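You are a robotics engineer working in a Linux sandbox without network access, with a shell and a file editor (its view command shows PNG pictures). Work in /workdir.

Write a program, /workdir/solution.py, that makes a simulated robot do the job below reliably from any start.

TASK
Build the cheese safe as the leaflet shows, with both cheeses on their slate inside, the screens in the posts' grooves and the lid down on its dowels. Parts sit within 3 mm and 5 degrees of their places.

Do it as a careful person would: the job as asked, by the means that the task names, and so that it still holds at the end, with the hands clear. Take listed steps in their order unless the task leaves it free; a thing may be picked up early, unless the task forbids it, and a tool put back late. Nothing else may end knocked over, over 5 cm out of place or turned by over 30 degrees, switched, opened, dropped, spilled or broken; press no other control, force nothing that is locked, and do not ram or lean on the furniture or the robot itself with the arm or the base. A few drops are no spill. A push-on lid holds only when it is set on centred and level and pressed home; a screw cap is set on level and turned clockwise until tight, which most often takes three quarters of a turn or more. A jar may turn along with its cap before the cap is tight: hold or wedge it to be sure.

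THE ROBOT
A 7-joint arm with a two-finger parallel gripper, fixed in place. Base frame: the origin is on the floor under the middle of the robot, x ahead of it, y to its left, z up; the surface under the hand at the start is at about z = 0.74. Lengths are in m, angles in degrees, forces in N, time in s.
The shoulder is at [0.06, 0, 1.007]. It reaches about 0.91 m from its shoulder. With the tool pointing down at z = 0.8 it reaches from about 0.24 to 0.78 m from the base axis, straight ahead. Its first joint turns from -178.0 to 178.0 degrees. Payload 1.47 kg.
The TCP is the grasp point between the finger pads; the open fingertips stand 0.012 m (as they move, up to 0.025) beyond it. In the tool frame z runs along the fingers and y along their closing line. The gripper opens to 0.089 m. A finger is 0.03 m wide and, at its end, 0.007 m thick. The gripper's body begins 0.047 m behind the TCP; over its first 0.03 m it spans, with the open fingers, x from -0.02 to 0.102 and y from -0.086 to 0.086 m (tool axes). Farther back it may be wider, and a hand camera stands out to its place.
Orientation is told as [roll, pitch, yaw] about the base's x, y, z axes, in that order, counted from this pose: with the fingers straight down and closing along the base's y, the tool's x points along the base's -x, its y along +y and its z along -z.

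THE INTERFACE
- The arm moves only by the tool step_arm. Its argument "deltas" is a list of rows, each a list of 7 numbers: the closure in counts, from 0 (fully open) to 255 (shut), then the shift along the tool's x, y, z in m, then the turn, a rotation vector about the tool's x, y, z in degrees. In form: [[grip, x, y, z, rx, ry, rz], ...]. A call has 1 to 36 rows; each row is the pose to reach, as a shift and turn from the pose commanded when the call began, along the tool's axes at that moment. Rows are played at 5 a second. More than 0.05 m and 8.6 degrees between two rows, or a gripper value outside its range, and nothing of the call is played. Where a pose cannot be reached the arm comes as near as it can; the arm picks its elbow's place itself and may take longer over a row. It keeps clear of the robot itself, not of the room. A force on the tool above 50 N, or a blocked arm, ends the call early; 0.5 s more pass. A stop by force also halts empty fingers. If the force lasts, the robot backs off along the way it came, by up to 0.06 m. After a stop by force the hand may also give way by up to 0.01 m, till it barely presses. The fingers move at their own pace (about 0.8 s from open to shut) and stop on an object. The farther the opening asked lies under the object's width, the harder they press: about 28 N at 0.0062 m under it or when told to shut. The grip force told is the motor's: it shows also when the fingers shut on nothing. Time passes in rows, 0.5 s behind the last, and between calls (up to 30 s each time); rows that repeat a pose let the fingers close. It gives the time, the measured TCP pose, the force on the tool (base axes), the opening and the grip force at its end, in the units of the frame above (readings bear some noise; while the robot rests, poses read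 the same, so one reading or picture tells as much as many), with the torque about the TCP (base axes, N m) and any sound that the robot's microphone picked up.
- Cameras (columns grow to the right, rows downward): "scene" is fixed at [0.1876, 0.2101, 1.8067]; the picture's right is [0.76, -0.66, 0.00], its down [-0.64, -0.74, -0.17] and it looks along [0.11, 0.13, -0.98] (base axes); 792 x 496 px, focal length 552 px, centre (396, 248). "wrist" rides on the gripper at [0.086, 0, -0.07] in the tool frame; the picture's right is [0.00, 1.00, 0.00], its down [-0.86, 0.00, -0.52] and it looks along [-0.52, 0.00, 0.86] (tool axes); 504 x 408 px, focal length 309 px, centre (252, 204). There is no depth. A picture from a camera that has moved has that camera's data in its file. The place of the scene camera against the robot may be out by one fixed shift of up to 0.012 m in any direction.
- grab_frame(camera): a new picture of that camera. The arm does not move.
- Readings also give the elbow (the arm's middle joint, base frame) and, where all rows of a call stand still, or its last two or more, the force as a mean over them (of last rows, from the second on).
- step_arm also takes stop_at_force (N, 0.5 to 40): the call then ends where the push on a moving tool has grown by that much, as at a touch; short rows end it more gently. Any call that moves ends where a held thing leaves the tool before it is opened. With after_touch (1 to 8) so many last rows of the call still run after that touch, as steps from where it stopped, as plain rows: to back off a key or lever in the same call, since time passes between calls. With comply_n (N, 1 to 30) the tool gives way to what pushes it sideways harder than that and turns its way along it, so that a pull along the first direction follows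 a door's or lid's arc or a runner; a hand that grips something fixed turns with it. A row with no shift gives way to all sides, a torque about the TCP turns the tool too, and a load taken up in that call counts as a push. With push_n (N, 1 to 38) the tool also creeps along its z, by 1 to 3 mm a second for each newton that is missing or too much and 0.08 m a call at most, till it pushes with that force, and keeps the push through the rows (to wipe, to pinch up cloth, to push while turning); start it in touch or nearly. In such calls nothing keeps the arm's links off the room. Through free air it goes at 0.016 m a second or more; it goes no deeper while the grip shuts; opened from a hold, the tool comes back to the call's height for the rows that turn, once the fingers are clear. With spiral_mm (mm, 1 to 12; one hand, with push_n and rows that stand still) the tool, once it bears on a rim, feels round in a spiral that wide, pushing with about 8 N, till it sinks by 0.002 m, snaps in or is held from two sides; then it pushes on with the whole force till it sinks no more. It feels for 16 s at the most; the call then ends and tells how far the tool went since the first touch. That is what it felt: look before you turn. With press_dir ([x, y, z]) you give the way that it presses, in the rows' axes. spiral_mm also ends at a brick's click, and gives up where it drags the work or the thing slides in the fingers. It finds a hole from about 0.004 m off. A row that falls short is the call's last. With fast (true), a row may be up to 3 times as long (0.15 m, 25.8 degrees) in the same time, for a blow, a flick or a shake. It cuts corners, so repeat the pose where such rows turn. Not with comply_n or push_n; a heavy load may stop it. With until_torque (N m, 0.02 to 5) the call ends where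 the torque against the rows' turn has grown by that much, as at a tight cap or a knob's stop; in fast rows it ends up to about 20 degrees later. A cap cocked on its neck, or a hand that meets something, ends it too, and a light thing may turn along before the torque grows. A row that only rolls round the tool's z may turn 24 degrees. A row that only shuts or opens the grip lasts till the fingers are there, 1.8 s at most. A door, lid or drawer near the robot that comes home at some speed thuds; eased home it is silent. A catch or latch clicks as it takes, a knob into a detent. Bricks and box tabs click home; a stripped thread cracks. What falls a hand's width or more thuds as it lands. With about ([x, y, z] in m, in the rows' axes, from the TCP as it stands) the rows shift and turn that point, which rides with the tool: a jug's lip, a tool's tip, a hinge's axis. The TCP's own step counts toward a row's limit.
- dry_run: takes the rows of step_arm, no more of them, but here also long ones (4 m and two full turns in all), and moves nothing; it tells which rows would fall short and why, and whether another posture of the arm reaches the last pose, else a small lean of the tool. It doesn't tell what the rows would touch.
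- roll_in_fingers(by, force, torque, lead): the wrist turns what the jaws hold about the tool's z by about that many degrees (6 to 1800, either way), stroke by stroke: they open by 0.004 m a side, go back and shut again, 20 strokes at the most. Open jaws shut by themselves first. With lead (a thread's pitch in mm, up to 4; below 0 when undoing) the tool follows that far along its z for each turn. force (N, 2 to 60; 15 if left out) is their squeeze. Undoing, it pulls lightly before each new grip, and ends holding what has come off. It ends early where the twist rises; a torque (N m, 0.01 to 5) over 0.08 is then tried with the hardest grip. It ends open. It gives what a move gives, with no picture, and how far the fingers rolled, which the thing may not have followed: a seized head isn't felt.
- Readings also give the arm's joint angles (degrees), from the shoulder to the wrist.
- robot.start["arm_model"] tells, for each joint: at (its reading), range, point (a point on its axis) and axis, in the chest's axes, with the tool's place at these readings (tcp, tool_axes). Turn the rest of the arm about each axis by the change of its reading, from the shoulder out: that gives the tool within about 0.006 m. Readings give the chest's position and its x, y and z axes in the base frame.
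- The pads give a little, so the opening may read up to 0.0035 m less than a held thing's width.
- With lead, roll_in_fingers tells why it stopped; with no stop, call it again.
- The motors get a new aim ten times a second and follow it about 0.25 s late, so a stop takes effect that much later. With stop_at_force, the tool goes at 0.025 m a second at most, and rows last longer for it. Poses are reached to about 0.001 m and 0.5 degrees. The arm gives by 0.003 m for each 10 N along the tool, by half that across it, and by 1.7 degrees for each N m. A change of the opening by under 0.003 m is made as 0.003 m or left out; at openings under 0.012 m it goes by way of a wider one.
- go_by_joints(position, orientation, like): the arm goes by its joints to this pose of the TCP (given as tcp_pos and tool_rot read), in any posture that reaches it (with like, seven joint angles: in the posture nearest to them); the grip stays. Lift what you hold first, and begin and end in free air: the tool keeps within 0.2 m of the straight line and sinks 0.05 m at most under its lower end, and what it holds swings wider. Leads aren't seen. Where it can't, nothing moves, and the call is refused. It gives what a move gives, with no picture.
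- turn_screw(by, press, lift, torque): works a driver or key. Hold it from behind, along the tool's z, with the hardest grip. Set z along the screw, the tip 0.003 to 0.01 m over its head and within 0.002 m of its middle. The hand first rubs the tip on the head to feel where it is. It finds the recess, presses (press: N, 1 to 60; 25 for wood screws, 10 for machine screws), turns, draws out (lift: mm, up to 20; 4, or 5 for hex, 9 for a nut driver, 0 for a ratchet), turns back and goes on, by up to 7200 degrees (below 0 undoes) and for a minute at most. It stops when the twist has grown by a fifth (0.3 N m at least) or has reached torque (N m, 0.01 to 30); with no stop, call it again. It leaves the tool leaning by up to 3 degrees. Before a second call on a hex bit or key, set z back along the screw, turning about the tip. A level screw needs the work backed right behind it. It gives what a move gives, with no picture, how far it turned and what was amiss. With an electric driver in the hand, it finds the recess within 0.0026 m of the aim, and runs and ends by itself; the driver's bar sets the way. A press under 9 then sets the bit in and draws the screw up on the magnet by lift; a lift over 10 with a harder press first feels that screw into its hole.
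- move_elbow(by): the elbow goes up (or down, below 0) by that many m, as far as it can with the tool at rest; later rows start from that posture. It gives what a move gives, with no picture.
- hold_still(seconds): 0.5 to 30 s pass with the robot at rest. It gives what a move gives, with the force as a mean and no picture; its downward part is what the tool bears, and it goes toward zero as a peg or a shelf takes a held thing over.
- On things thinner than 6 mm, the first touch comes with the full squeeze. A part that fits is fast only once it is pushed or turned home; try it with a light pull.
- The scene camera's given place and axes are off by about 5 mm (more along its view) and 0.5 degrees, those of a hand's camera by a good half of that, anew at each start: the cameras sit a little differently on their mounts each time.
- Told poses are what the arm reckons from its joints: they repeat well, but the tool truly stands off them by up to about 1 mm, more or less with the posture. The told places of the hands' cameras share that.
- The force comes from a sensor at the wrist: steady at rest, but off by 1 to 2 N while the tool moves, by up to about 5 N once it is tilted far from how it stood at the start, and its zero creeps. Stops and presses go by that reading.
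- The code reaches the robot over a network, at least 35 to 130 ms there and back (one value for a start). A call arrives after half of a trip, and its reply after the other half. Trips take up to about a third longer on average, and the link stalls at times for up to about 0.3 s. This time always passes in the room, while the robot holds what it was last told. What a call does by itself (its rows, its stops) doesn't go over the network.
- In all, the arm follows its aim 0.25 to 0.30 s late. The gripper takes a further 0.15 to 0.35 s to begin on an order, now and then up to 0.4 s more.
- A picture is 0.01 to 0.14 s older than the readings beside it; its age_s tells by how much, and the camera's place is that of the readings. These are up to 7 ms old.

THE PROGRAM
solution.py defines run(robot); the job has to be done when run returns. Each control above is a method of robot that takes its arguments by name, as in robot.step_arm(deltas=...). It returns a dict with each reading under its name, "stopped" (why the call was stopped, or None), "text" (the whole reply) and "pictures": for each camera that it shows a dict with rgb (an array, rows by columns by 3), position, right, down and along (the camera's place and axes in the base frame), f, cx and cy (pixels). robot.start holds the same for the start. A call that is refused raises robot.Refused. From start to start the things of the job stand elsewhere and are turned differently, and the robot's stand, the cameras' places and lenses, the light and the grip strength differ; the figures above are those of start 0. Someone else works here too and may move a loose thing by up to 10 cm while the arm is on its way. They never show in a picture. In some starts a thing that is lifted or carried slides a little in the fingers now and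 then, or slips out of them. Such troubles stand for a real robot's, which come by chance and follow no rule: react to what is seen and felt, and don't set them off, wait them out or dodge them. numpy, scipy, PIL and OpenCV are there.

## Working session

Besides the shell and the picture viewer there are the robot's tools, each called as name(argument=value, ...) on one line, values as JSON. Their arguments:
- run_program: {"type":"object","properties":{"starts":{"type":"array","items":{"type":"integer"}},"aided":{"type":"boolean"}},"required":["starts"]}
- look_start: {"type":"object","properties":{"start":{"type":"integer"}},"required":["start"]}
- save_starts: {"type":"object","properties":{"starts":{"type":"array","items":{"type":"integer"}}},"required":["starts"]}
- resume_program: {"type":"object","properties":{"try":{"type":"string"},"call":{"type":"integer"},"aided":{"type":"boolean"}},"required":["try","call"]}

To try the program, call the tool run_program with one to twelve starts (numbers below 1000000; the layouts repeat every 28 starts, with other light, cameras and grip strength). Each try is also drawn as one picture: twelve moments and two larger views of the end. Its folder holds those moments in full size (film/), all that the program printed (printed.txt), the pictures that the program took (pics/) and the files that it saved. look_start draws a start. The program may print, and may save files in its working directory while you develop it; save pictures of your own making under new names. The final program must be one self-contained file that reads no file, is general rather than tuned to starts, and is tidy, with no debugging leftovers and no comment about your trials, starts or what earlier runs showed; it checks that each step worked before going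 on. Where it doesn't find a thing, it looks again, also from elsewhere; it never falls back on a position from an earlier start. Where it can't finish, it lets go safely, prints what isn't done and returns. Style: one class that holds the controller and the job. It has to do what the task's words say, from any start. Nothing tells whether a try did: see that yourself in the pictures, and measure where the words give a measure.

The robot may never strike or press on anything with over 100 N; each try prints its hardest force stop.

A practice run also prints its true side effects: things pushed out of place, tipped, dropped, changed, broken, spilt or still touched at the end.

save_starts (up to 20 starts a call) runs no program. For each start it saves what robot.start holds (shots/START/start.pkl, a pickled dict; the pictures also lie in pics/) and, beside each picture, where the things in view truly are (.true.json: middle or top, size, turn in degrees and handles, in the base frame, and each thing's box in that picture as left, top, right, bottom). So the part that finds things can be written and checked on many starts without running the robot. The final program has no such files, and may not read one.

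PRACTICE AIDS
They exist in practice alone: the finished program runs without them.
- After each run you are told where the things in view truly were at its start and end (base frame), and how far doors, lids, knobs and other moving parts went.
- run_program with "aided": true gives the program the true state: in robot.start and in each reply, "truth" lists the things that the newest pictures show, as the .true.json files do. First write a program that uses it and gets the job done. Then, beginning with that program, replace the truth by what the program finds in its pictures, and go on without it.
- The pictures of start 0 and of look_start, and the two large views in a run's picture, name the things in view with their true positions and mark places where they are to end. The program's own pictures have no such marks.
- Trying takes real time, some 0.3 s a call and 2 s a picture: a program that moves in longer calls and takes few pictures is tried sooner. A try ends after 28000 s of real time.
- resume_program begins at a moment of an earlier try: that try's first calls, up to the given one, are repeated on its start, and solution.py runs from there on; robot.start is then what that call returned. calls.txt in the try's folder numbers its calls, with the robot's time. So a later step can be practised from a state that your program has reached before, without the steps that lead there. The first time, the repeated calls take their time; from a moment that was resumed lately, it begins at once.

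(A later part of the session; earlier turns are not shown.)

```bash
cd /workdir && cat src/c_vision.py src/d_parts.py
```

```text
# ---------------------------------------------------------------- pictures

# Shades of each colour: its weight, its mean log(R/G), log(G/B) and log(G) against the table's
# own colour, and the lower triangle of the matrix that scales a difference to standard deviations.
PALETTE = np.array([
    (YELLOW, 0.95, 0.00, -0.01, 0.01, 52, -3.9, 13.5, 6.8, 2.0, 5.7),
    (YELLOW, 0.05, 0.07, -0.10, -0.63, 22, 0.0, 7.0, 1.5, 1.5, 4.0),
    (WOOD, 0.88, 0.06, -0.49, -0.09, 47, -10.9, 17.5, 6.5, 3.8, 5.0),
    (WOOD, 0.12, 0.15, -0.35, -0.95, 21, -6.1, 7.1, 1.2, 0.6, 2.3),
    (GREEN, 0.90, -0.30, -0.67, -0.16, 28, -2.6, 20.0, 0.7, 4.4, 4.6),
    (GREEN, 0.10, -0.24, -0.59, -0.77, 19, -7.3, 12.6, 0.4, -1.2, 2.7),
    (GREY, 1.00, -0.16, -0.86, -0.78, 35, -1.1, 25.0, 1.5, 1.6, 3.8),
    (WHITE, 1.00, -0.11, -0.74, 0.22, 46, -1.7, 23.0, 4.7, 4.7, 5.0),
    (ORANGE, 0.85, 0.30, -0.22, -0.29, 28, -15.6, 15.1, 6.4, 2.6, 4.0),
    (ORANGE, 0.05, 0.35, -0.26, -1.09, 18, -5.8, 10.3, 0.6, 0.2, 3.2),
    (ORANGE, 0.10, 0.12, -0.38, 0.28, 28, -15.6, 15.1, 6.4, 2.6, 6.0),
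    (DARK, 1.00, 0.00, -0.70, -1.80, 6.7, 0.0, 4.0, 0.0, 0.0, 3.3),
    (FLOOR, 1.00, 0.15, -0.61, -0.87, 18, -5.8, 10.7, 1.6, -0.4, 3.6)], np.float32)


def colour_features(rgb):
    log = np.log(cv2.GaussianBlur(rgb.astype(np.float32), (0, 0), 0.8) + 6)
    return np.dstack([log[..., 0] - log[..., 1], log[..., 1] - log[..., 2], log[..., 1]])


def colour_shares(rgb):
    """For each pixel, how likely it is to show each colour of the palette, and a narrow dark groove."""
    features = colour_features(rgb)
    table = (features[..., 1] > 0.66) & (features[..., 0] < 0.25) & (features[..., 2] > 4.2)
    features -= np.median(features[table], 0) if table.mean() > 0.02 else np.float32((0.15, 0.84, 5.08))
    likelihood = np.zeros(rgb.shape[:2] + (FLOOR + 1,), np.float32)
    for shade in PALETTE:
        scale = np.zeros((3, 3), np.float32)
        scale[np.tril_indices(3)] = shade[5:]
        cost = (((features - shade[2:5]) @ scale) ** 2).sum(-1)
        likelihood[..., int(shade[0])] += shade[1] * np.linalg.det(scale) * (1 + cost / 8) ** -5.5
    darker = cv2.morphologyEx(features[..., 2], cv2.MORPH_BLACKHAT, cv2.getStructuringElement(cv2.MORPH_ELLIPSE, (13, 13)))
    return np.dstack([likelihood / (likelihood.sum(-1, keepdims=True) + 0.5), np.clip(2.5 * darker - 0.15, 0, 1)])


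def project(view, points):
    local = (points - view.camera[:3, 3]) @ view.camera[:3, :3]
    return local[..., :2] / np.maximum(local[..., 2:], 0.005) * view.focal + view.centre


def make_view(picture, tool, opening, correction):
    """A picture with its camera's pose, its colours and the pixels that the fingers leave free."""
    camera = pose(*picture["position"])
    axes = np.c_[picture["right"], picture["down"], picture["along"]]
    camera[:3, :3] = Rotation.from_matrix(axes).as_matrix()
    view = SimpleNamespace(
        told=camera, camera=camera @ correction, tool=tool, focal=picture["f"],
        centre=np.array([picture["cx"], picture["cy"]]) - 0.5,
        tones=np.sqrt(picture["rgb"].astype(np.float32)), shares=colour_shares(picture["rgb"]))
    view.free = np.pad(np.ones(np.subtract(view.tones.shape[:2], 4), np.uint8), 2)
    for corners in finger_boxes(opening):
        pixels = project(view, apply(tool, corners))
        cv2.fillConvexPoly(view.free, cv2.convexHull(pixels.round().astype(np.int32)), 0)
    return view


def pixel_index(view, pixels):
    rows, columns = view.free.shape
    return (np.clip(pixels[..., 1] + 0.5, 0, rows - 1).astype(int),
            np.clip(pixels[..., 0] + 0.5, 0, columns - 1).astype(int))


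def colour_score(model, poses, views):
    """How well the colours in the views agree with the part at each of the poses (1 at best)."""
    total = 0
    for colour, weight, points in model.probes:
        world, agree, seen = apply(poses, points), 0, 0
        for view in views:
            index = pixel_index(view, project(view, world))
            share, free = view.shares[..., colour][index], view.free[index]
            agree, seen = agree + free * (share if weight > 0 else 1 - share), seen + free
        total += abs(weight) * np.log(0.05 + ((agree + 0.04) / (seen + 0.1)).mean(-1))
    return np.exp(total / sum(abs(weight) for _, weight, _ in model.probes))


def evolve(score, candidates, spread, rng, climbers=128):
    """The best row found by letting the best candidates climb, ever fewer and in ever finer steps."""
    values = score(candidates)
    while climbers:
        parents = candidates[np.argsort(-values)[:climbers]]
        jitter = rng.normal(size=(climbers, 8 + 400 // climbers, len(spread))) * spread
        jitter[:, 0] = 0
        tried = parents[:, None] + jitter
        results = score(tried.reshape(-1, len(spread))).reshape(climbers, -1)
        candidates, values = tried[np.arange(climbers), results.argmax(1)], results.max(1)
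        climbers, spread = climbers // 2, spread * 0.75
    return candidates[0]


def search(model, T, views, span, rng, count, possible):
    """Yields possible poses within the span around T whose colours fit, the best first."""
    def placed(steps):
        return T @ motion(steps * (1, 1, 1, 1, 1, 0)) @ motion(steps * (0, 0, 0, 0, 0, 1))

    def score(steps):
        values = []
        for poses in np.array_split(placed(steps), len(steps) // 4000 + 1):
            agreement = colour_score(model, poses, views)
            agreement[agreement > 0.3] *= possible(poses[agreement > 0.3])
            values.append(agreement)
        return np.concatenate(values) * (abs(steps[:, :5]) <= span[:5]).all(1)
    span = np.asarray(span, float)
    spread = np.minimum(span / 2, [0.009] * 3 + [8] * 3)
    candidates = rng.uniform(-1, 1, (count, 6)) * span
    for _ in range(3):
        best = evolve(score, candidates, spread, rng)
        nearby = best + rng.uniform(-1, 1, (3000, 6)) * np.minimum(span, [0.03] * 3 + [180] * 3)
        best = evolve(score, np.vstack([best, nearby]), spread, rng, 32)
        if score(best[None]) < 0.55:
            return
        yield placed(best)
        candidates = candidates[norm(candidates[:, :3] - best[:3], axis=1) > 0.04]


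def hidden(points, eye, model, T):
    """Which of the points the part at T hides from the eye."""
    back = inv(T)
    near = apply(back, points) @ model.planes[:, :3].T + model.planes[:, 3] + 2e-4
    far = apply(back, eye[None]) @ model.planes[:, :3].T + model.planes[:, 3] + 2e-4
    crossing = near / (near - far + 1e-12)
    enter = np.maximum.reduceat(np.where(near > far, crossing, 0), model.first_planes, 1)
    leave = np.minimum.reduceat(np.where(near > far, 1, crossing), model.first_planes, 1)
    return (leave > np.maximum(enter, 0)).any(1)


REACH_PX = np.arange(-20, 20.1, 0.5)


def edge_evidence(model, T, view, others):
    """The part's visible edge points, and how much the picture looks like that edge at each offset."""
    eye = view.camera[:3, 3]
    points = apply(T, model.points)
    faces = model.faces @ T[:3, :3].T
    facing = (faces * (eye - points)[:, None]).sum(-1)
    rim = facing[:, 0] * facing[:, 1] < 0
    crease = (facing.min(1) > 0) & ((faces[:, 0] * faces[:, 1]).sum(1) < 0.8)
    pixels = project(view, points)
    keep = np.flatnonzero((rim | crease) & (view.free[pixel_index(view, pixels)] > 0))
    for other, where in [(model, T), *others]:
        keep = keep[~hidden(points[keep], eye, other, where)]
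    tangents = model.tangents[keep] @ T[:3, :3].T
    across = np.cross(tangents, points[keep] - eye)
    usable = norm(across, axis=1) > 0.15 * norm(points[keep] - eye, axis=1)
    keep, across = keep[usable], across[usable]
    if len(keep) < 8:
        return None
    across *= np.where((across * faces[keep].sum(1)).sum(1) < 0, -1, 1)[:, None]
    normals = (across @ view.camera[:3, :3])[:, :2]
    normals /= norm(normals, axis=1, keepdims=True)
    lines = (pixels[keep, None] + normals[:, None] * REACH_PX[:, None]).astype(np.float32)
    sideways = (normals[:, None, ::-1] * (1, -1)).astype(np.float32)
    tones = sum(cv2.remap(view.tones, lines + k * sideways, None, cv2.INTER_LINEAR) for k in (-1, 0, 1)) / 3
    contrast = gaussian_filter1d(norm(np.roll(tones, -2, 1) - np.roll(tones, 2, 1), axis=2), 1.0, axis=1)
    index = pixel_index(view, lines)
    own = view.shares[index + (model.colours[keep, None],)]
    inner, outer = np.roll(own, 4, 1), np.roll(own, -4, 1)
    fitting = (0.3 + 0.7 * inner) * np.where(rim[keep, None], 1 - 0.4 * outer, 0.2 + 0.4 * outer)
    peaks = (contrast == maximum_filter1d(contrast, 5, axis=1)) & (contrast > 0.25) & (view.free[index] > 0)
    peaks[:, :5] = peaks[:, -5:] = False
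    before, after = np.roll(contrast, 1, 1), np.roll(contrast, -1, 1)
    offsets = REACH_PX + 0.25 * (after - before) / np.maximum(2 * contrast - before - after, 1e-6)
    return SimpleNamespace(view=view, points=model.points[keep], pixels=pixels[keep], normals=normals, rim=rim[keep],
                           strength=peaks * fitting * contrast / (contrast + 0.8), offsets=offsets,
                           slack=np.maximum(1.2, 0.0005 * view.focal / norm(points[keep] - eye, axis=1)))


def sensitivity(edges, T, frame):
    """Pixels that each edge point moves along its normal per m and degree of a step in the frame."""
    view, points = edges.view, apply(T, edges.points)
    local = apply(inv(view.camera), points)
    slope = np.c_[edges.normals, -(edges.normals * local[:, :2]).sum(1) / local[:, 2]] * view.focal / local[:, 2:]
    slope = slope @ view.camera[:3, :3].T @ frame[:3, :3]
    return np.c_[slope, np.radians(np.cross(apply(inv(frame), points), slope))]


def nearest_edges(edges, T, window):
    """Offset from each edge point at T to the best picture edge within the window, and its weight."""
    moved = ((project(edges.view, apply(T, edges.points)) - edges.pixels) * edges.normals).sum(1)
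    gaps = edges.offsets - moved[:, None]
    weights = edges.strength / (1 + (gaps / window) ** 2) ** 2
    pick = np.arange(len(gaps)), weights.argmax(1)
    return gaps[pick], weights[pick]


def solve(rows, gaps, weights, spread, so_far):
    """Weighted least-squares step, with the whole step held to the given spread."""
    rows = rows * spread
    prior = np.divide(so_far, spread, out=np.zeros(len(spread)), where=spread > 0)
    return spread * np.linalg.solve(rows.T @ (rows * weights[:, None]) + np.eye(len(spread)),
                                    rows.T @ (weights * gaps) - prior)


def fit(model, start, views, spread, rng, others=(), frame=None):
    """Lays the part's edges on the pictures' edges. Gives the pose and the share of edges found.

    The spread tells how far the pose may be off along and about the frame's axes.
    """
    frame = start if frame is None else frame
    spread, step = np.asarray(spread, float), np.zeros(6)
    T = start
    for scale in (1.0, 0.4, 0.0):
        found = [e for e in (edge_evidence(model, T, view, others) for view in views) if e]
        if not found:
            return start, 0.0
        rows = np.vstack([sensitivity(e, T, frame) for e in found])
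        if scale:
            blurred = gaussian_filter1d(np.vstack([e.strength for e in found]), 1.5 + 1.5 * scale, axis=1)

            def score(steps):
                index = np.clip(2 * (steps @ rows.T - REACH_PX[0]) + 0.5, 0, len(REACH_PX) - 1).astype(int)
                strain = (((step + steps) / np.maximum(spread, 1e-9)) ** 2).sum(1)
                return blurred[np.arange(len(rows)), index].mean(1) / (1 + 0.02 * strain)
            step = step + evolve(score, rng.normal(size=(1500, 6)) * spread * scale, spread * scale / 3, rng, 8)
        for window in (2.0, 1.5, 1.0, 1.0, 1.0):
            T = frame @ motion(step) @ inv(frame) @ start
            gaps, weights = np.hstack([nearest_edges(e, T, window) for e in found])
            step = step + solve(rows, gaps, weights, spread, step)
        T = frame @ motion(step) @ inv(frame) @ start
    rim, slack = np.concatenate([e.rim for e in found]), np.concatenate([e.slack for e in found])
    return T, float(((abs(gaps) < slack) & (weights > 0.08 / slack))[rim].sum() / (rim.sum() + 5))


def camera_correction(model, T, views, rng, others=()):
    """The error in the wrist camera's told place, from views of one part lying on the table."""
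    found = []
    for view in views:
        own, share = fit(model, T, [view], (0.005, 0.005, 0.003, 0.3, 0.3, 1), rng, others)
        edges = edge_evidence(model, own, view, others)
        if share > 0.6 and edges.rim.sum() > 180:
            gaps, edges.weights = nearest_edges(edges, own, 1.0)
            edges.targets = edges.pixels + edges.normals * gaps[:, None]
            found.append(edges)
    spread = np.array([0.01, 0.01, 0, 0, 0, 2] + [0.004] * 3 + [0.4] * 3)
    step = np.zeros(12)
    for _ in range(6 if found else 0):
        now = T @ motion(step[:6])
        for e in found:
            e.view.camera = e.view.told @ motion(step[6:])
        rows = np.vstack([np.c_[sensitivity(e, now, now), -sensitivity(e, now, e.view.camera)] for e in found])
        gaps = np.concatenate([((e.targets - project(e.view, apply(now, e.points))) * e.normals).sum(1) for e in found])
        step += solve(rows, gaps, np.concatenate([e.weights for e in found]), spread, step)
    return motion(step[6:]), T @ motion(step[:6]), len(found)


def label_score(T, views):
    """How blue the middle of the front face looks, for the base at T."""
    points = apply(T, np.vstack([along((-0.03, -0.088, z), (0.03, -0.088, z), 0.003) for z in (0.007, 0.013)]))
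    scores = [-9.0]
    for view in views:
        towards = view.camera[:3, 3] - points.mean(0)
        index = pixel_index(view, project(view, points))
        if -T[:3, 1] @ towards > 0.12 * norm(towards) and view.free[index].all():
            scores.append(np.mean(view.tones[index] @ (-1, 0, 1)))
    return max(scores)


# ---------------------------------------------------------------- the kit

REACH, FOLDED = 0.643, 0.2
SLIDE = 0.035
AWKWARD, BLOCKED = 12, 30
ON_TABLE = (0.003, 0.003, 0.0008, 0, 0, 2)


def thing(name, model, carrier=None, place=None, play=ON_TABLE):
    """Something on the table.

    carrier, place: what it stands in, and where in that it starts.
    play: how far its pose may differ from the expected one, along and about level axes.
    """
    return SimpleNamespace(name=name, model=model, carrier=carrier, place=place, play=play,
                           pose=None, home=None, seats=[], rests=[], regrips=[])


def part_from(item, **handling):
    """A thing that is built in.

    grasps: poses of the tool in the part's frame, each with a cost.
    widths, opening: its sizes between the pads, and the opening to come with.
    soft: whether it has to be held lightly.
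    wobble: how far it may shift in the fingers, along and about the tool's axes.
    draw: the straight pull that frees it from where it stands.
    seats: its equally good places in the base's frame.
    approach, entry: heights over its seat for the first and the last look.
    push: the force that seats it; slack: how far over its seat it may then seem to stop.
    snug: whether it goes into or onto something.
    rests: the ways in which it may lie after a fall.
    regrips: the ways in which a hold on it can be changed without letting it fall over.
    """
    vars(item).update(handling, seat=None, done=False, lost=False, failed=[], tolerance=0.0025)
    return item


def rest(model, height, slope, attitude=np.eye(4), probes=None):
    """The shape in an attitude to what it rests on, which may be up to so high and so steep."""
    lying = group([(model, attitude)])
    lying.probes = probes or lying.probes
    return SimpleNamespace(model=lying, attitude=attitude, height=height, slope=slope)


def grasps_from_above(height, turn, leans, lift=0.0):
    return [(pose(z=height + lift * abs(lean) / 20, yaw=yaw, pitch=lean) @ DOWN, abs(lean) / 10)
            for yaw in range(0, 360, turn) for lean in sorted({*leans, *(-a for a in leans)})]


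def grasps_lying(attitude, places, gap, leans):
    """Grasps on a part that lies with its top toward +x, the fingertips this gap over what it lies on."""
    heights = gap + 0.024 * np.cos(np.radians(leans)) + 0.015 * np.sin(np.radians(leans))
    return [(inv(attitude) @ pose(x, 0, z, pitch=lean) @ pose(yaw=yaw) @ DOWN, cost + k / 2)
            for k, x in enumerate(places) for lean, z in zip(leans, heights) for yaw, cost in ((180, 2), (0, 3))]


def grasps_by_edge(half_x, half_y, thickness, depth=0.004):
    """Pinches on the edges of a plate, for when it has fallen over."""
    return [(pose(z=thickness / 2, yaw=yaw) @ pose(x, out - depth, roll=-90) @ pose(pitch=lean) @ pose(yaw=flip) @ DOWN, 5 + 20 * abs(x))
            for yaw, (out, aside) in zip(range(0, 360, 90), [(half_y, half_x), (half_x, half_y)] * 2)
            for x in sorted({k * max(0.0, aside - 0.028) for k in (-1, 0, 1)}) for lean in (0, -25, 25) for flip in (0, 180)]


def makeshifts():
    """Ways to take a grasp leaned, less deep or askew: the change of the grasp, the skew and the added cost.

    The skew leads from the grasp to the tool's pose; the part turns by as much when the fingers shut.
    """
    def about_tips(back, **turn):
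        return pose(z=0.014 + 0.7 * back, **turn) @ pose(z=-0.014 - 0.7 * back)
    return [(about_tips(0, pitch=lean) @ pose(z=-back), about_tips(back, roll=skew), 2 + abs(lean) / 20 + 200 * back + (skew / 14) ** 2)
            for lean in (0, -20, 20) for back in (0, 0.006, 0.012, 0.016) for skew in range(-40, 41, 8)]


def screen_regrips(half):
    """Attitudes of a screen on an edge, each with a grasp to change to there, and a cost.

    On a rail that is the middle of the other rail; on its side it is a corner, half way to that.
    """
    ways = []
    for turn, (wide, high) in zip(range(0, 360, 90), [(half, SCREEN_HEIGHT / 2), (SCREEN_HEIGHT / 2, half)] * 2):
        attitude = pose(z=high, pitch=turn) @ pose(z=-SCREEN_HEIGHT / 2)
        for side in (-1, 1) if turn % 180 else (0,):
            tool = pose(side * (wide - 0.011), 0, 2 * high - 0.011, pitch=45 * side)
            ways += [(attitude, inv(attitude) @ tool @ pose(yaw=yaw) @ DOWN, 5 * abs(side)) for yaw in (0, 180)]
    return ways


def plate_rests(model, height):
    """A plate may lie the right way up, or stand on an edge and lean either way."""
    leans = [pose(**{axis: angle}) for angle in (128, 70) for axis in ("roll", "pitch")]
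    return [rest(model, height, 40)] + [rest(model, 0.03, 30, raised(T, -apply(T, model.corners)[:, 2].min())) for T in leans]


def turned(x, y, z, turn, first=0):
    return [pose(x, y, z, yaw) for yaw in range(first, first + 360, turn)]


def either_way_up(seats):
    """A screen's top and bottom are alike."""
    return seats + [seat @ pose(z=SCREEN_HEIGHT, roll=180) for seat in seats]


def make_posts(holder):
    model, lying = post_shape(), pose(-POST_BODY / 2, 0, 0.012, pitch=90)
    groove, *ribs = (along((-0.052, y, 0.023), (0.052, y, 0.023), 0.01) for y in (0, -0.008, 0.008))
    probes = [(GROOVE, 1.5, groove), (GROOVE, -1, np.vstack(ribs)), (WOOD, 1.5, np.vstack(ribs))]
    grooves = np.vstack([along((x, y, 0.02), (x, y, 0.11), 0.015) for x, y, _ in ring(0, 0.009, count=4)])
    rests = [rest(model, 0.03, 15, lying, probes), rest(model, 0.034, 30, probes=model.probes + [(GROOVE, 0.5, grooves)])]
    return [part_from(
        thing("post", model, holder, pose(*at, BOARD), (0.0015, 0.0015, 0.0003, 0.5, 0.5, 1)),
        grasps=grasps_from_above(0.091, 90, (0, 8, 16)) + grasps_lying(lying, (0.025, 0.04, 0, -0.025), 0.003, (0, 30, 45)),
        widths=(0.024,), opening=0.042, soft=False, wobble=(0.0015, 0.0007, 0.001, 0.3, 1, 0.7), draw=0.018,
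        approach=0.02 + SLIDE, entry=0.017, push=8, slack=0.0023, snug=True, rests=rests) for at in HOLDER_SOCKETS]


def make_slate():
    model = slate_shape()
    return part_from(
        thing("slate", model), grasps=grasps_from_above(0.067, 90, (0, 15)) + grasps_by_edge(0.068, 0.047, SLATE_THICKNESS),
        widths=(0.018, SLATE_THICKNESS), opening=0.045, soft=False, wobble=(0.002, 0.001, 0.001, 0.7, 1.5, 3), draw=0.02,
        seats=turned(0, 0, BOARD, 180), approach=POST_TOP + 0.02, entry=0.012, push=4, slack=0.0025, snug=False,
        rests=plate_rests(model, 0.07))


def make_cheese(name, model, colour, width, x, turn):
    height = model.corners[:, 2].max()
    lying = pose(-height / 2, 0, width / 2, pitch=90)
    grasps = (grasps_from_above(0.026, turn, (0, 12, 24), 0.003) + grasps_lying(lying, (0,), 0.01, (0,))
              + grasps_by_edge(0.016, 0.016, height))
    probes = cheese_probes(colour, 0.02, outline(ring(0.028, 0.009, 0.016), 0.008), outline(ring(0.02, 0.028, 0.034), 0.012))
    return part_from(
        thing(name, model), grasps=grasps,
        widths=(width, height), opening=0.058, soft=True, wobble=(0.002, 0.001, 0.001, 1, 1.5, 1), draw=0.02,
        seats=turned(x, 0, BOARD + SLATE_THICKNESS, turn), approach=0.085, entry=0.012, push=3, slack=0.0025, snug=False,
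        rests=[rest(model, 0.06, 25), rest(model, 0.04, 20, lying, probes)])


def make_screen(name, half, rack, slot):
    model, flat = screen_shape(half), pose(0, -SCREEN_HEIGHT / 2, 0.003, roll=-90)
    by_edge = [(inv(flat) @ grasp, cost) for grasp, cost in grasps_by_edge(half, SCREEN_HEIGHT / 2, 0.006, -0.002)]
    return part_from(
        thing(name, model, rack, pose(0, slot, RACK_FLOOR), (0.003, 0.001, 0.0003, 0.7, 0.1, 0.5)),
        grasps=grasps_from_above(SCREEN_HEIGHT - 0.011, 180, (0, 12)) + by_edge,
        widths=(0.006,), opening=0.022, soft=False, wobble=(0.002, 0.0006, 0.0004, 0.3, 0.15, 0.5), draw=0.026,
        approach=POST_TOP + 0.025, entry=POST_TOP + 0.005, push=10, slack=0.02, snug=True, regrips=screen_regrips(half),
        rests=[rest(model, 0.04, 35), rest(model, 0.15, 75, flat, board_probes(half, SCREEN_HEIGHT / 2, 0.003, GREEN, 0.008))])


def make_lid():
    model = lid_shape()
    return part_from(
        thing("lid", model), grasps=grasps_from_above(0.045, 30, (0, 8, 16, 24, 32), 0.003) + grasps_by_edge(0.108, 0.088, 0.01),
        widths=(0.03, 0.01), opening=0.06, soft=False, wobble=(0.002, 0.001, 0.001, 0.7, 1.5, 2), draw=0.02,
        seats=turned(0, 0, BOARD + POST_BODY, 180), approach=0.02 + SLIDE, entry=0.017, push=12, slack=0.0023, snug=True,
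        rests=plate_rests(model, 0.16))
```

```bash
cd /workdir && sed -n 1,420p src/e_job.py
```

```text
class CheeseSafeBuilder:
    """Drives the arm and does the job. A step that goes wrong raises RuntimeError and is tried again."""

    def __init__(self, robot):
        self.robot = robot
        self.rng = np.random.default_rng(0)
        self.correction, self.calibrated = np.eye(4), False
        self.closure = 0
        self.held, self.in_hand, self.askew = None, None, False
        self.note(robot.start)
        self.aim = self.tool

        self.base = thing("base", base_shape(), play=(0.0015, 0.0015, 0, 0, 0, 0.7))
        self.holder = thing("post holder", holder_shape())
        self.rack = thing("screen rack", rack_shape())
        self.posts = make_posts(self.holder)
        self.slate = make_slate()
        self.cheeses = [make_cheese("round cheese", round_shape(), WHITE, 0.0436, -0.038, 30),
                        make_cheese("square cheese", square_shape(), ORANGE, 0.042, 0.038, 90)]
        kinds = [("short screen", 0.058)] * 2 + [("long screen", 0.078)] * 2
        self.screens = [make_screen(*kind, self.rack, slot) for kind, slot in zip(kinds, RACK_SLOTS)]
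        self.lid = make_lid()
        self.parts = [*self.posts, self.slate, *self.cheeses, *self.screens, self.lid]
        self.things = [self.base, self.holder, self.rack, *self.parts]

    # ------------------------------------------------------------ arm

    def note(self, reply):
        self.reading = reply
        roll, pitch, yaw = reply["tool_rot"]
        self.tool = pose(*reply["tcp_pos"], yaw, pitch, roll) @ DOWN
        if self.held:
            self.held.pose = self.tool @ self.in_hand

    def play(self, poses, **options):
        """Sends the tool through the poses; tells whether it got to the last one."""
        for first in range(0, len(poses), 20):
            batch = poses[first:first + 20]
            rows = [[self.closure, *map(float, step_between(self.aim, T))] for T in batch]
            self.note(self.robot.step_arm(deltas=rows, **options))
            if self.reading["stopped"] or "out of reach" in self.reading["text"]:
                self.aim = self.tool
                return False
            miss = step_between(batch[-1], self.tool)
            self.aim = batch[-1] @ motion(0.3 * miss) if norm(miss[:3]) < 0.002 else batch[-1]
        return True

    def reachable(self, T):
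        """The pose, leaned outward about the held part's foot as far as the arm's reach demands."""
        pivot = pose(*(T @ self.in_hand if self.held else T)[:3, 3], azimuth(T))
        for lean in np.arange(0, 45, 0.25):
            leaned = pivot @ pose(pitch=-lean) @ inv(pivot) @ T
            if stretch(leaned) < REACH:
                break
        return leaned

    def within_reach(self, poses):
        eased = [self.aim]
        for T in poses:
            eased += line(eased[-1], self.reachable(T), 0.048)
        return eased[1:]

    def follow(self, poses):
        """A move through free air, ending at rest."""
        if not self.play(self.within_reach(poses + poses[-1:])):
            raise RuntimeError(f"the arm was stopped ({self.reading['stopped'] or 'out of reach'})")

    def move(self, T, pace=0.03):
        self.follow(line(self.aim, T, pace))

    def feel(self, T, force):
        """A slow move that ends at a touch; tells whether it got all the way."""
        return self.play(self.within_reach(line(self.aim, T, 0.01)), stop_at_force=force)

    def edge_in(self, T):
        """A move among the things; by feel if the hand leans so far that its body goes among them too."""
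        if tilt(T) < 35:
            self.move(T)
        elif not self.feel(T, 8):
            raise RuntimeError("the hand met something")

    def safe_height(self, T):
        """The height at which the tool, turned as in T, and its load pass over everything."""
        top = max([apply(t.pose, t.model.corners)[:, 2].max() for t in self.others(self.held)] + [TABLE + 0.15])
        points = hand_points(0)
        if self.held:
            points = np.vstack([points, apply(self.in_hand, self.held.model.corners)])
        return top + (SLIDE if self.held else 0.025) - (points @ T[2, :3]).min()

    def mind_posture(self, goal):
        """Keeps the arm from drifting so far from its plain posture that a joint may come to its limit."""
        angles = np.abs(self.reading["joint angles"])
        if max(angles[2], angles[4] - 10) > (50 if self.held else 38):
            self.unwind(over_table(radius(goal), azimuth(goal)))
        elif angles[2] > 20:
            self.note(self.robot.move_elbow(by=0.3))

    def travel(self, goal):
        """Up, round and down to the goal, or straight there if it is close by."""
        step = step_between(self.aim, goal)
        if norm((goal - self.aim)[:2, 3]) < 0.012 and norm(step[3:]) < 10:
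            return self.edge_in(goal)
        self.mind_posture(goal)
        height = max(self.safe_height(self.aim), self.safe_height(goal))
        up, over = (at_height(T, max(height, T[2, 3])) for T in (self.aim, goal))
        self.follow(line(self.aim, up, 0.025) + swing(up, over))
        if goal[2, 3] < height:
            self.edge_in(goal)

    def unwind(self, T):
        """Goes up, and then by the joints to a pose high over the table, ending in the plain posture."""
        if not any(self.play(self.within_reach(line(self.aim, at_height(self.aim, 1.09), 0.03)))
                   or self.tool[2, 3] > self.safe_height(self.tool) for _ in range(6)):
            raise RuntimeError("the hand can't be raised")
        angles = Rotation.from_matrix((T @ DOWN)[:3, :3]).as_euler("xyz", degrees=True)
        plain = [float(azimuth(T)), 10, 0, 90, 0, 80, float(twist(T))]
        for _ in range(2):
            try:
                self.note(self.robot.go_by_joints(position=T[:3, 3].tolist(), orientation=angles.tolist(), like=plain))
                self.aim = self.tool
                return
            except self.robot.Refused:
                self.follow(swing(self.aim, T))

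    def set_opening(self, opening):
        """The fingers go to this opening during the next move."""
        self.closure = int(np.clip(round(255 * (1 - opening / FULL_OPENING)), 0, 255))

    def grip(self, opening):
        self.set_opening(opening)
        self.play([self.aim])

    def holding(self):
        """Whether the part is still between the fingers."""
        opening, force = self.reading["opening"], self.reading["gripper_force"]
        if self.held and not (force > 0.6 and min(self.held.widths) - 0.004 < opening < max(self.held.widths) + 0.012):
            self.held = None
        return self.held is not None

    # ------------------------------------------------------------ eyes

    def look(self):
        picture = self.robot.grab_frame(camera="wrist")["pictures"]["wrist"]
        return make_view(picture, self.tool, self.reading["opening"], self.correction)

    def members(self, carrier):
        return [t for t in self.things if t.carrier is carrier]

    def others(self, *left_out):
        return [t for t in self.things if t.pose is not None and not any(t is u for u in left_out)]

    def room(self, points, part):
        """How near the points come to each thing but this part."""
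        return np.array([clearance(points, t.model, t.pose).min() if norm(t.pose[:3, 3] - points[0]) < 0.45 else 1
                         for t in self.others(part)])

    def shape_of(self, item, whole):
        """The shape to look for, and the things in it: holder and rack always go with what they hold."""
        members = self.members(item) if whole or item is not self.base else []
        places = [m.place if item.pose is None else inv(item.pose) @ m.pose for m in members]
        return group([(item.model, np.eye(4)), *zip((m.model for m in members), places)]), [item, *members]

    def settle(self, item, T):
        """Takes T as the item's pose; what stands in it goes along."""
        for member in self.members(item):
            member.pose = T @ (member.place if item.pose is None else inv(item.pose) @ member.pose)
        item.pose = T

    def match(self, item, starts, views, spread, axes=None, whole=False):
        """The best edge fit of the item from any of the starting poses, and the share of edges found."""
        model, own = self.shape_of(item, whole)
        others = [(t.model, t.pose) for t in self.others(*own) if distance(t.pose, starts[0]) < 0.3]
        if axes is None:
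            axes = pose(*starts[0][:3, 3], heading(starts[0]))
        return max((fit(model, T, views, spread, self.rng, others, axes) for T in starts), key=lambda f: f[1])

    def confirm(self, item, views, play=None, shifts=(0,)):
        """Whether the item is seen about where it was; its pose is brought up to date, at the same height."""
        T, share = self.match(item, [item.pose @ pose(y=y) for y in shifts], views, play or item.play)
        if share < 0.5 or (item is not self.base and share + colour_score(item.model, T[None], views)[0] < 1.05):
            return False
        ray = sum((T - view.camera)[:3, 3] for view in views)
        self.settle(item, pose(*ray * (item.pose - T)[2, 3] / ray[2]) @ T)
        return True

    def sightings(self, item, views, near):
        """Yields fits of the item: at its known places, flat on the table, and in any way it may have fallen."""
        rests = [rest(self.shape_of(item, whole=True)[0], 0, 0)]
        if item.home is not None:
            rests += item.rests
            for T in (item.home, self.base.pose @ item.seats[0]):
                yield self.match(item, [T], views, item.play)
        centre, span, count = ((0.3, 0.3), 0.6, 80000) if near is None else (near[:2, 3], 0.14, 40000)
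        for way in rests:
            def possible(poses):
                cores = apply(poses @ way.attitude, np.array([(0, 0, 0.005)]))[:, 0]
                room = [clearance(cores, t.model, t.pose, 0.008) > 0 for t in self.others(item, *self.members(item))]
                return np.all([norm(cores[:, :2] - SHOULDER[:2], axis=1) < 0.9, *room], 0)
            free = way.height > 0
            spans = (span, span, way.height / 2 + 0.005 * free, way.slope, way.slope, 180)
            spread = (0.005, 0.005, 0.004 * free, 4 * free, 4 * free, 4)
            for guess in search(way.model, pose(*centre, TABLE + way.height / 2), views, spans, self.rng, count, possible):
                level = pose(*guess[:3, 3], heading(guess))
                starts = [T @ pose(yaw=yaw) @ way.attitude for T in [level, guess][:1 + free] for yaw in (0, 25, -25, 90, 180)]
                T, share = self.match(item, starts, views, spread, level, whole=True)
                if free:
                    flipped = [] if item.soft else [T @ pose(z=0.007, roll=180)]
                    T, share = self.match(item, [T] + flipped, views, spread, level)
                if not self.is_another(item, T) and (not free or self.may_lie(item, T)):
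                    colour = colour_score(way.model, (T @ inv(way.attitude))[None], views)[0]
                    yield T, share - 0.08 * free - max(0.0, 0.75 - colour)

    def is_another(self, item, T):
        """Whether most edges of the item at T belong to some other thing."""
        points = apply(T, item.model.points)
        return any((clearance(points, t.model, t.pose) < 0.001).mean() > 0.55 for t in self.others(item))

    def may_lie(self, part, T):
        """Whether the part at T would rest on something without sinking into it."""
        points = apply(T, part.model.points)
        return abs(min(points[:, 2].min() - TABLE, *self.room(points, part))) < 0.006

    def discover(self, item, views, near=None):
        """Looks for an item all over the views, or within a hand's length of a pose."""
        T, share = None, 0.53 if self.calibrated else 0.35
        for sighting in self.sightings(item, views, near):
            if sighting[1] > share + 0.03:
                T, share = sighting
            if share > 0.8:
                break
        if T is None:
            return False
        if item.pose is not None and item is self.base and abs(wrap(heading(T) - heading(item.pose))) > 90:
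            T = T @ pose(yaw=180)
        item.carrier = None
        self.settle(item, T)
        return True

    def overhead(self, r, bearing):
        self.travel(over_table(r - 0.04, bearing))
        return self.look()

    def look_round(self, T):
        """Views of a place from above and from both sides."""
        if not self.held:
            self.set_opening(FULL_OPENING)
        views = [self.overhead(radius(T), azimuth(T))]
        height = max(0.98, self.safe_height(DOWN))
        for roll in (-100, 100):
            self.travel(polar(np.clip(radius(T), 0.34, 0.63), azimuth(T), height, roll) @ pose(0.07))
            views.append(self.look())
        return views

    def sweep(self, r=0.55, bearings=(92, 62, 32, 2, -28)):
        return [self.overhead(r, bearing) for bearing in bearings]

    def find(self, item):
        """Looks for an item round its last place, then over the whole table from two distances."""
        def seen_closely():
            return item.pose is not None and self.discover(item, self.look_round(item.pose), item.pose)
        sweeps = ((0.48, (-25, -5, 15, 35, 55, 75, 95)), (0.64, (105, 85, 65, 45, 25, 5, -15)))
        if not (seen_closely() or any(self.discover(item, self.sweep(*sweep)) and seen_closely() for sweep in sweeps)):
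            raise LookupError(f"the {item.name} is nowhere to be seen")

    def survey(self):
        """Finds the base, corrects the camera's place on it, and then finds the rest."""
        self.set_opening(FULL_OPENING)
        self.unwind(over_table(0.51, 92))
        views = self.sweep()
        if not self.discover(self.base, views):
            self.find(self.base)
        views += self.calibrate(views)
        for item in (self.lid, self.rack, self.slate, self.holder, *self.cheeses):
            if not self.discover(item, views[:5]):
                self.find(item)

    def calibrate(self, earlier):
        """Views the base from three sides, for the camera's true place and for the side with the label."""
        views = []
        for yaws, out, height in (((90, 70, 110), 0.07, 0.97), ((0, 180), 0.04, 0.93), ((-90, -70, -110), 0.07, 0.97)):
            choices = [at_height(self.base.pose, height) @ pose(yaw=yaw) @ pose(out, yaw=180) @ DOWN for yaw in yaws]
            self.travel(min(choices, key=lambda T: max(abs(twist(T)), 160)))
            views.append(self.look())
        self.correction, self.base.pose, used = camera_correction(self.base.model, self.base.pose, earlier + views, self.rng)
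        if used < 3:
            raise LookupError("the base isn't seen clearly")
        self.calibrated = True
        for view in earlier + views:
            view.camera = view.told @ self.correction
        self.base.pose = max((self.base.pose @ pose(yaw=yaw) for yaw in (0, 180)),
                             key=lambda T: label_score(T, earlier + views))
        return views

    def sight(self, part, view):
        """Whether the view agrees with a part that isn't held being about where it was."""
        points, eye = apply(part.pose, part.model.points), view.camera[:3, 3]
        covered = np.any([hidden(points, eye, t.model, t.pose) for t in self.others(part)], 0).mean()
        if not part.carrier and covered > 0.5:
            return True
        if part.carrier and not self.confirm(part.carrier, [view]) and part.carrier is not self.base:
            return self.discover(part.carrier, [view], part.carrier.pose) and self.confirm(part, [view])
        return self.confirm(part, [view]) or (not part.carrier and covered > 0.2)

    def sight_held(self):
        """Measures how the part sits in the fingers, and where the base is."""
        if not self.holding():
            raise RuntimeError("it slipped out")
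        part, view = self.held, self.look()
        T, share = self.match(part, [part.pose] * 3, [view], part.wobble, view.tool)
        slides = [raised(part.pose, -s) for s in np.arange(0.004, SLIDE + 0.005, 0.005)]
        slid, slid_share = self.match(part, slides, [view], np.add(part.wobble, (0, 0, 0.002, 0, 0, 0)), view.tool)
        if slid_share > share + 0.06:
            T, share = slid, slid_share
        if share < 0.6:
            swung = [view.tool @ pose(z=0.012, pitch=angle) @ pose(z=slide - 0.012) @ self.in_hand
                     for angle in range(-36, 37, 4) for slide in (0, 0.008, 0.016)]
            spread = np.maximum(part.wobble, (0.003, 0.001, 0.003, 0.6, 2, 1))
            T, share = max((T, share), self.match(part, swung, [view], spread, view.tool), key=lambda f: f[1])
        self.askew |= share <= 0.5 or abs(step_between(part.pose, T)[4]) > 1.2
        if share > 0.5:
            part.pose, self.in_hand = T, inv(view.tool) @ T
        self.sight_base(part, view)
        return share > 0.5

    def sight_base(self, part, view):
        """Posts and screens are lined up with the base as seen in the same view; other parts hide it."""
        if part.snug and part is not self.lid:
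            self.confirm(self.base, [view])

    def refind_base(self, views):
        if not (self.confirm(self.base, views, (0.005, 0.005, 0, 0, 0, 2)) or self.discover(self.base, views, self.base.pose)):
            self.find(self.base)

    # ------------------------------------------------------------ handling

    def effort(self, tool, part, rise):
        """How awkward a pose of the tool is: for the arm's reach, for its wrist, and for lack of room."""
        lean = np.degrees(np.arccos(np.clip(-tool[2, 2], -1, 1)))
        sideways = np.degrees(np.arcsin((pose(yaw=-azimuth(tool)) @ tool)[1, 2]))
        cost = 500 * max(0.0, stretch(raised(tool, rise)) - REACH, FOLDED - stretch(tool)) + (sideways / 35) ** 4
        cost += (twist(tool) / 180) ** 2 + max(0.0, abs(twist(tool)) - 160 + lean / 3) + (lean / 45) ** 4
        points = apply(tool, hand_points(part.opening))
        room = self.room(points, part)
        cost += 4 * (np.maximum(0, 1 - room / 0.008) ** 2).sum() + BLOCKED * (room.min() < 0)
        return cost + 2000 * max(0.0, TABLE + 0.003 - points[:, 2].min())

    def best_seat(self, part, grasp):
        return min(((self.effort(self.base.pose @ seat @ grasp, part, part.entry / 2), k)
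                    for k, seat in enumerate(part.seats)))

    def stands_too_far(self, part):
        """Whether it is a screen whose top is out of reach for a hand that is in line with it."""
        nearest = min(stretch(part.pose @ grasp) for grasp, cost in part.grasps if cost < 2)
        return "screen" in part.name and part.pose[2, 2] > 0.8 and nearest > REACH + 0.008

    def choose_grasp(self, part):
        """The grasp, if any, that suits both taking the part and putting it in its place."""
        fingers, hand = finger_points(part.opening), hand_points(part.opening)
        too_far = self.stands_too_far(part)

        def room(tool):
            points = np.vstack([apply(backed_off(tool, by), hand) for by in (0, 0.015, 0.03, 0.05, 0.07)])
            return min(points[:, 2].min() - TABLE, *self.room(points, part))

        def rated(grasp, skew, cost):
            tool = part.pose @ grasp @ skew
            cost += 8 * sum(norm(step_between(tool, T) / ([0.01] * 3 + [15] * 3)) < 1 for T in part.failed)
            cost += self.effort(tool, part, 0.01) + norm(step_between(self.aim, tool)[3:]) / 400
            return SimpleNamespace(grasp=grasp, skew=skew, tool=tool, cost=cost)

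        def best(options):
            ranked = sorted(options, key=lambda o: o.cost)[:300]
            return list(islice((o for o in ranked if too_far or room(o.tool) > -0.001), 10))

        options = best(rated(grasp, np.eye(4), cost) for grasp, cost in part.grasps if cost == 0 or not too_far)
        if not too_far and (not options or options[0].cost > AWKWARD):
            options = best(options + [
                rated(grasp @ change, skew, cost + more) for change, skew, more in makeshifts() for grasp, cost in part.grasps
                if (part.pose @ grasp @ change @ skew)[2, 2] < -0.3
                and clearance(fingers, part.model, inv(grasp @ change @ skew)).min() > 0.002])
        if not options or (options[0].cost > 2 * BLOCKED and not too_far):
            return None
        return min(options, key=lambda o: o.cost + min(AWKWARD, self.best_seat(part, o.grasp)[0]))

    def approach(self, part):
        """Brings the open hand over the part and follows it until it is seen to stay; gives the chosen grasp."""
        for _ in range(5):
            if part.lost:
                self.find(part)
            before, choice = part.pose, self.choose_grasp(part)
            if choice:
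                self.set_opening(part.opening)
                self.travel(backed_off(choice.tool, 0.07))
            part.lost = not (choice and self.sight(part, self.look()))
            if not part.lost and distance(before, part.pose) < 0.008:
                return choice
        if not choice:
            raise LookupError(f"the hand can't get at the {part.name}")
        raise RuntimeError("it doesn't stay in view")

    def take(self, part):
        """Grips the part and draws it from where it stands."""
        choice = self.approach(part)
        grasp, skew = choice.grasp, choice.skew
        before, tool = part.pose, part.pose @ grasp @ skew
        part.failed.append(tool)
        if self.stands_too_far(part):
            self.bring_nearer(part, grasp)
        else:
            self.edge_in(backed_off(tool, 0.055))
            if not self.feel(tool, 5) and distance(self.tool, tool) > 0.007:
                raise RuntimeError("the fingers met something")
            if part.place is None and not (self.sight(part, self.look()) and distance(before, part.pose) < 0.003):
                raise RuntimeError("it has moved")
        self.close_on(part, part.pose @ grasp @ skew @ inv(grasp))
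        taken_at = self.aim
        if not self.feel(raised(self.aim, part.draw), 15) and self.holding():
            self.feel(raised(self.aim, part.draw), 25)
        if self.holding() and tilt(skew) < 1 and self.reading["opening"] > max(part.widths) + 0.004:
```

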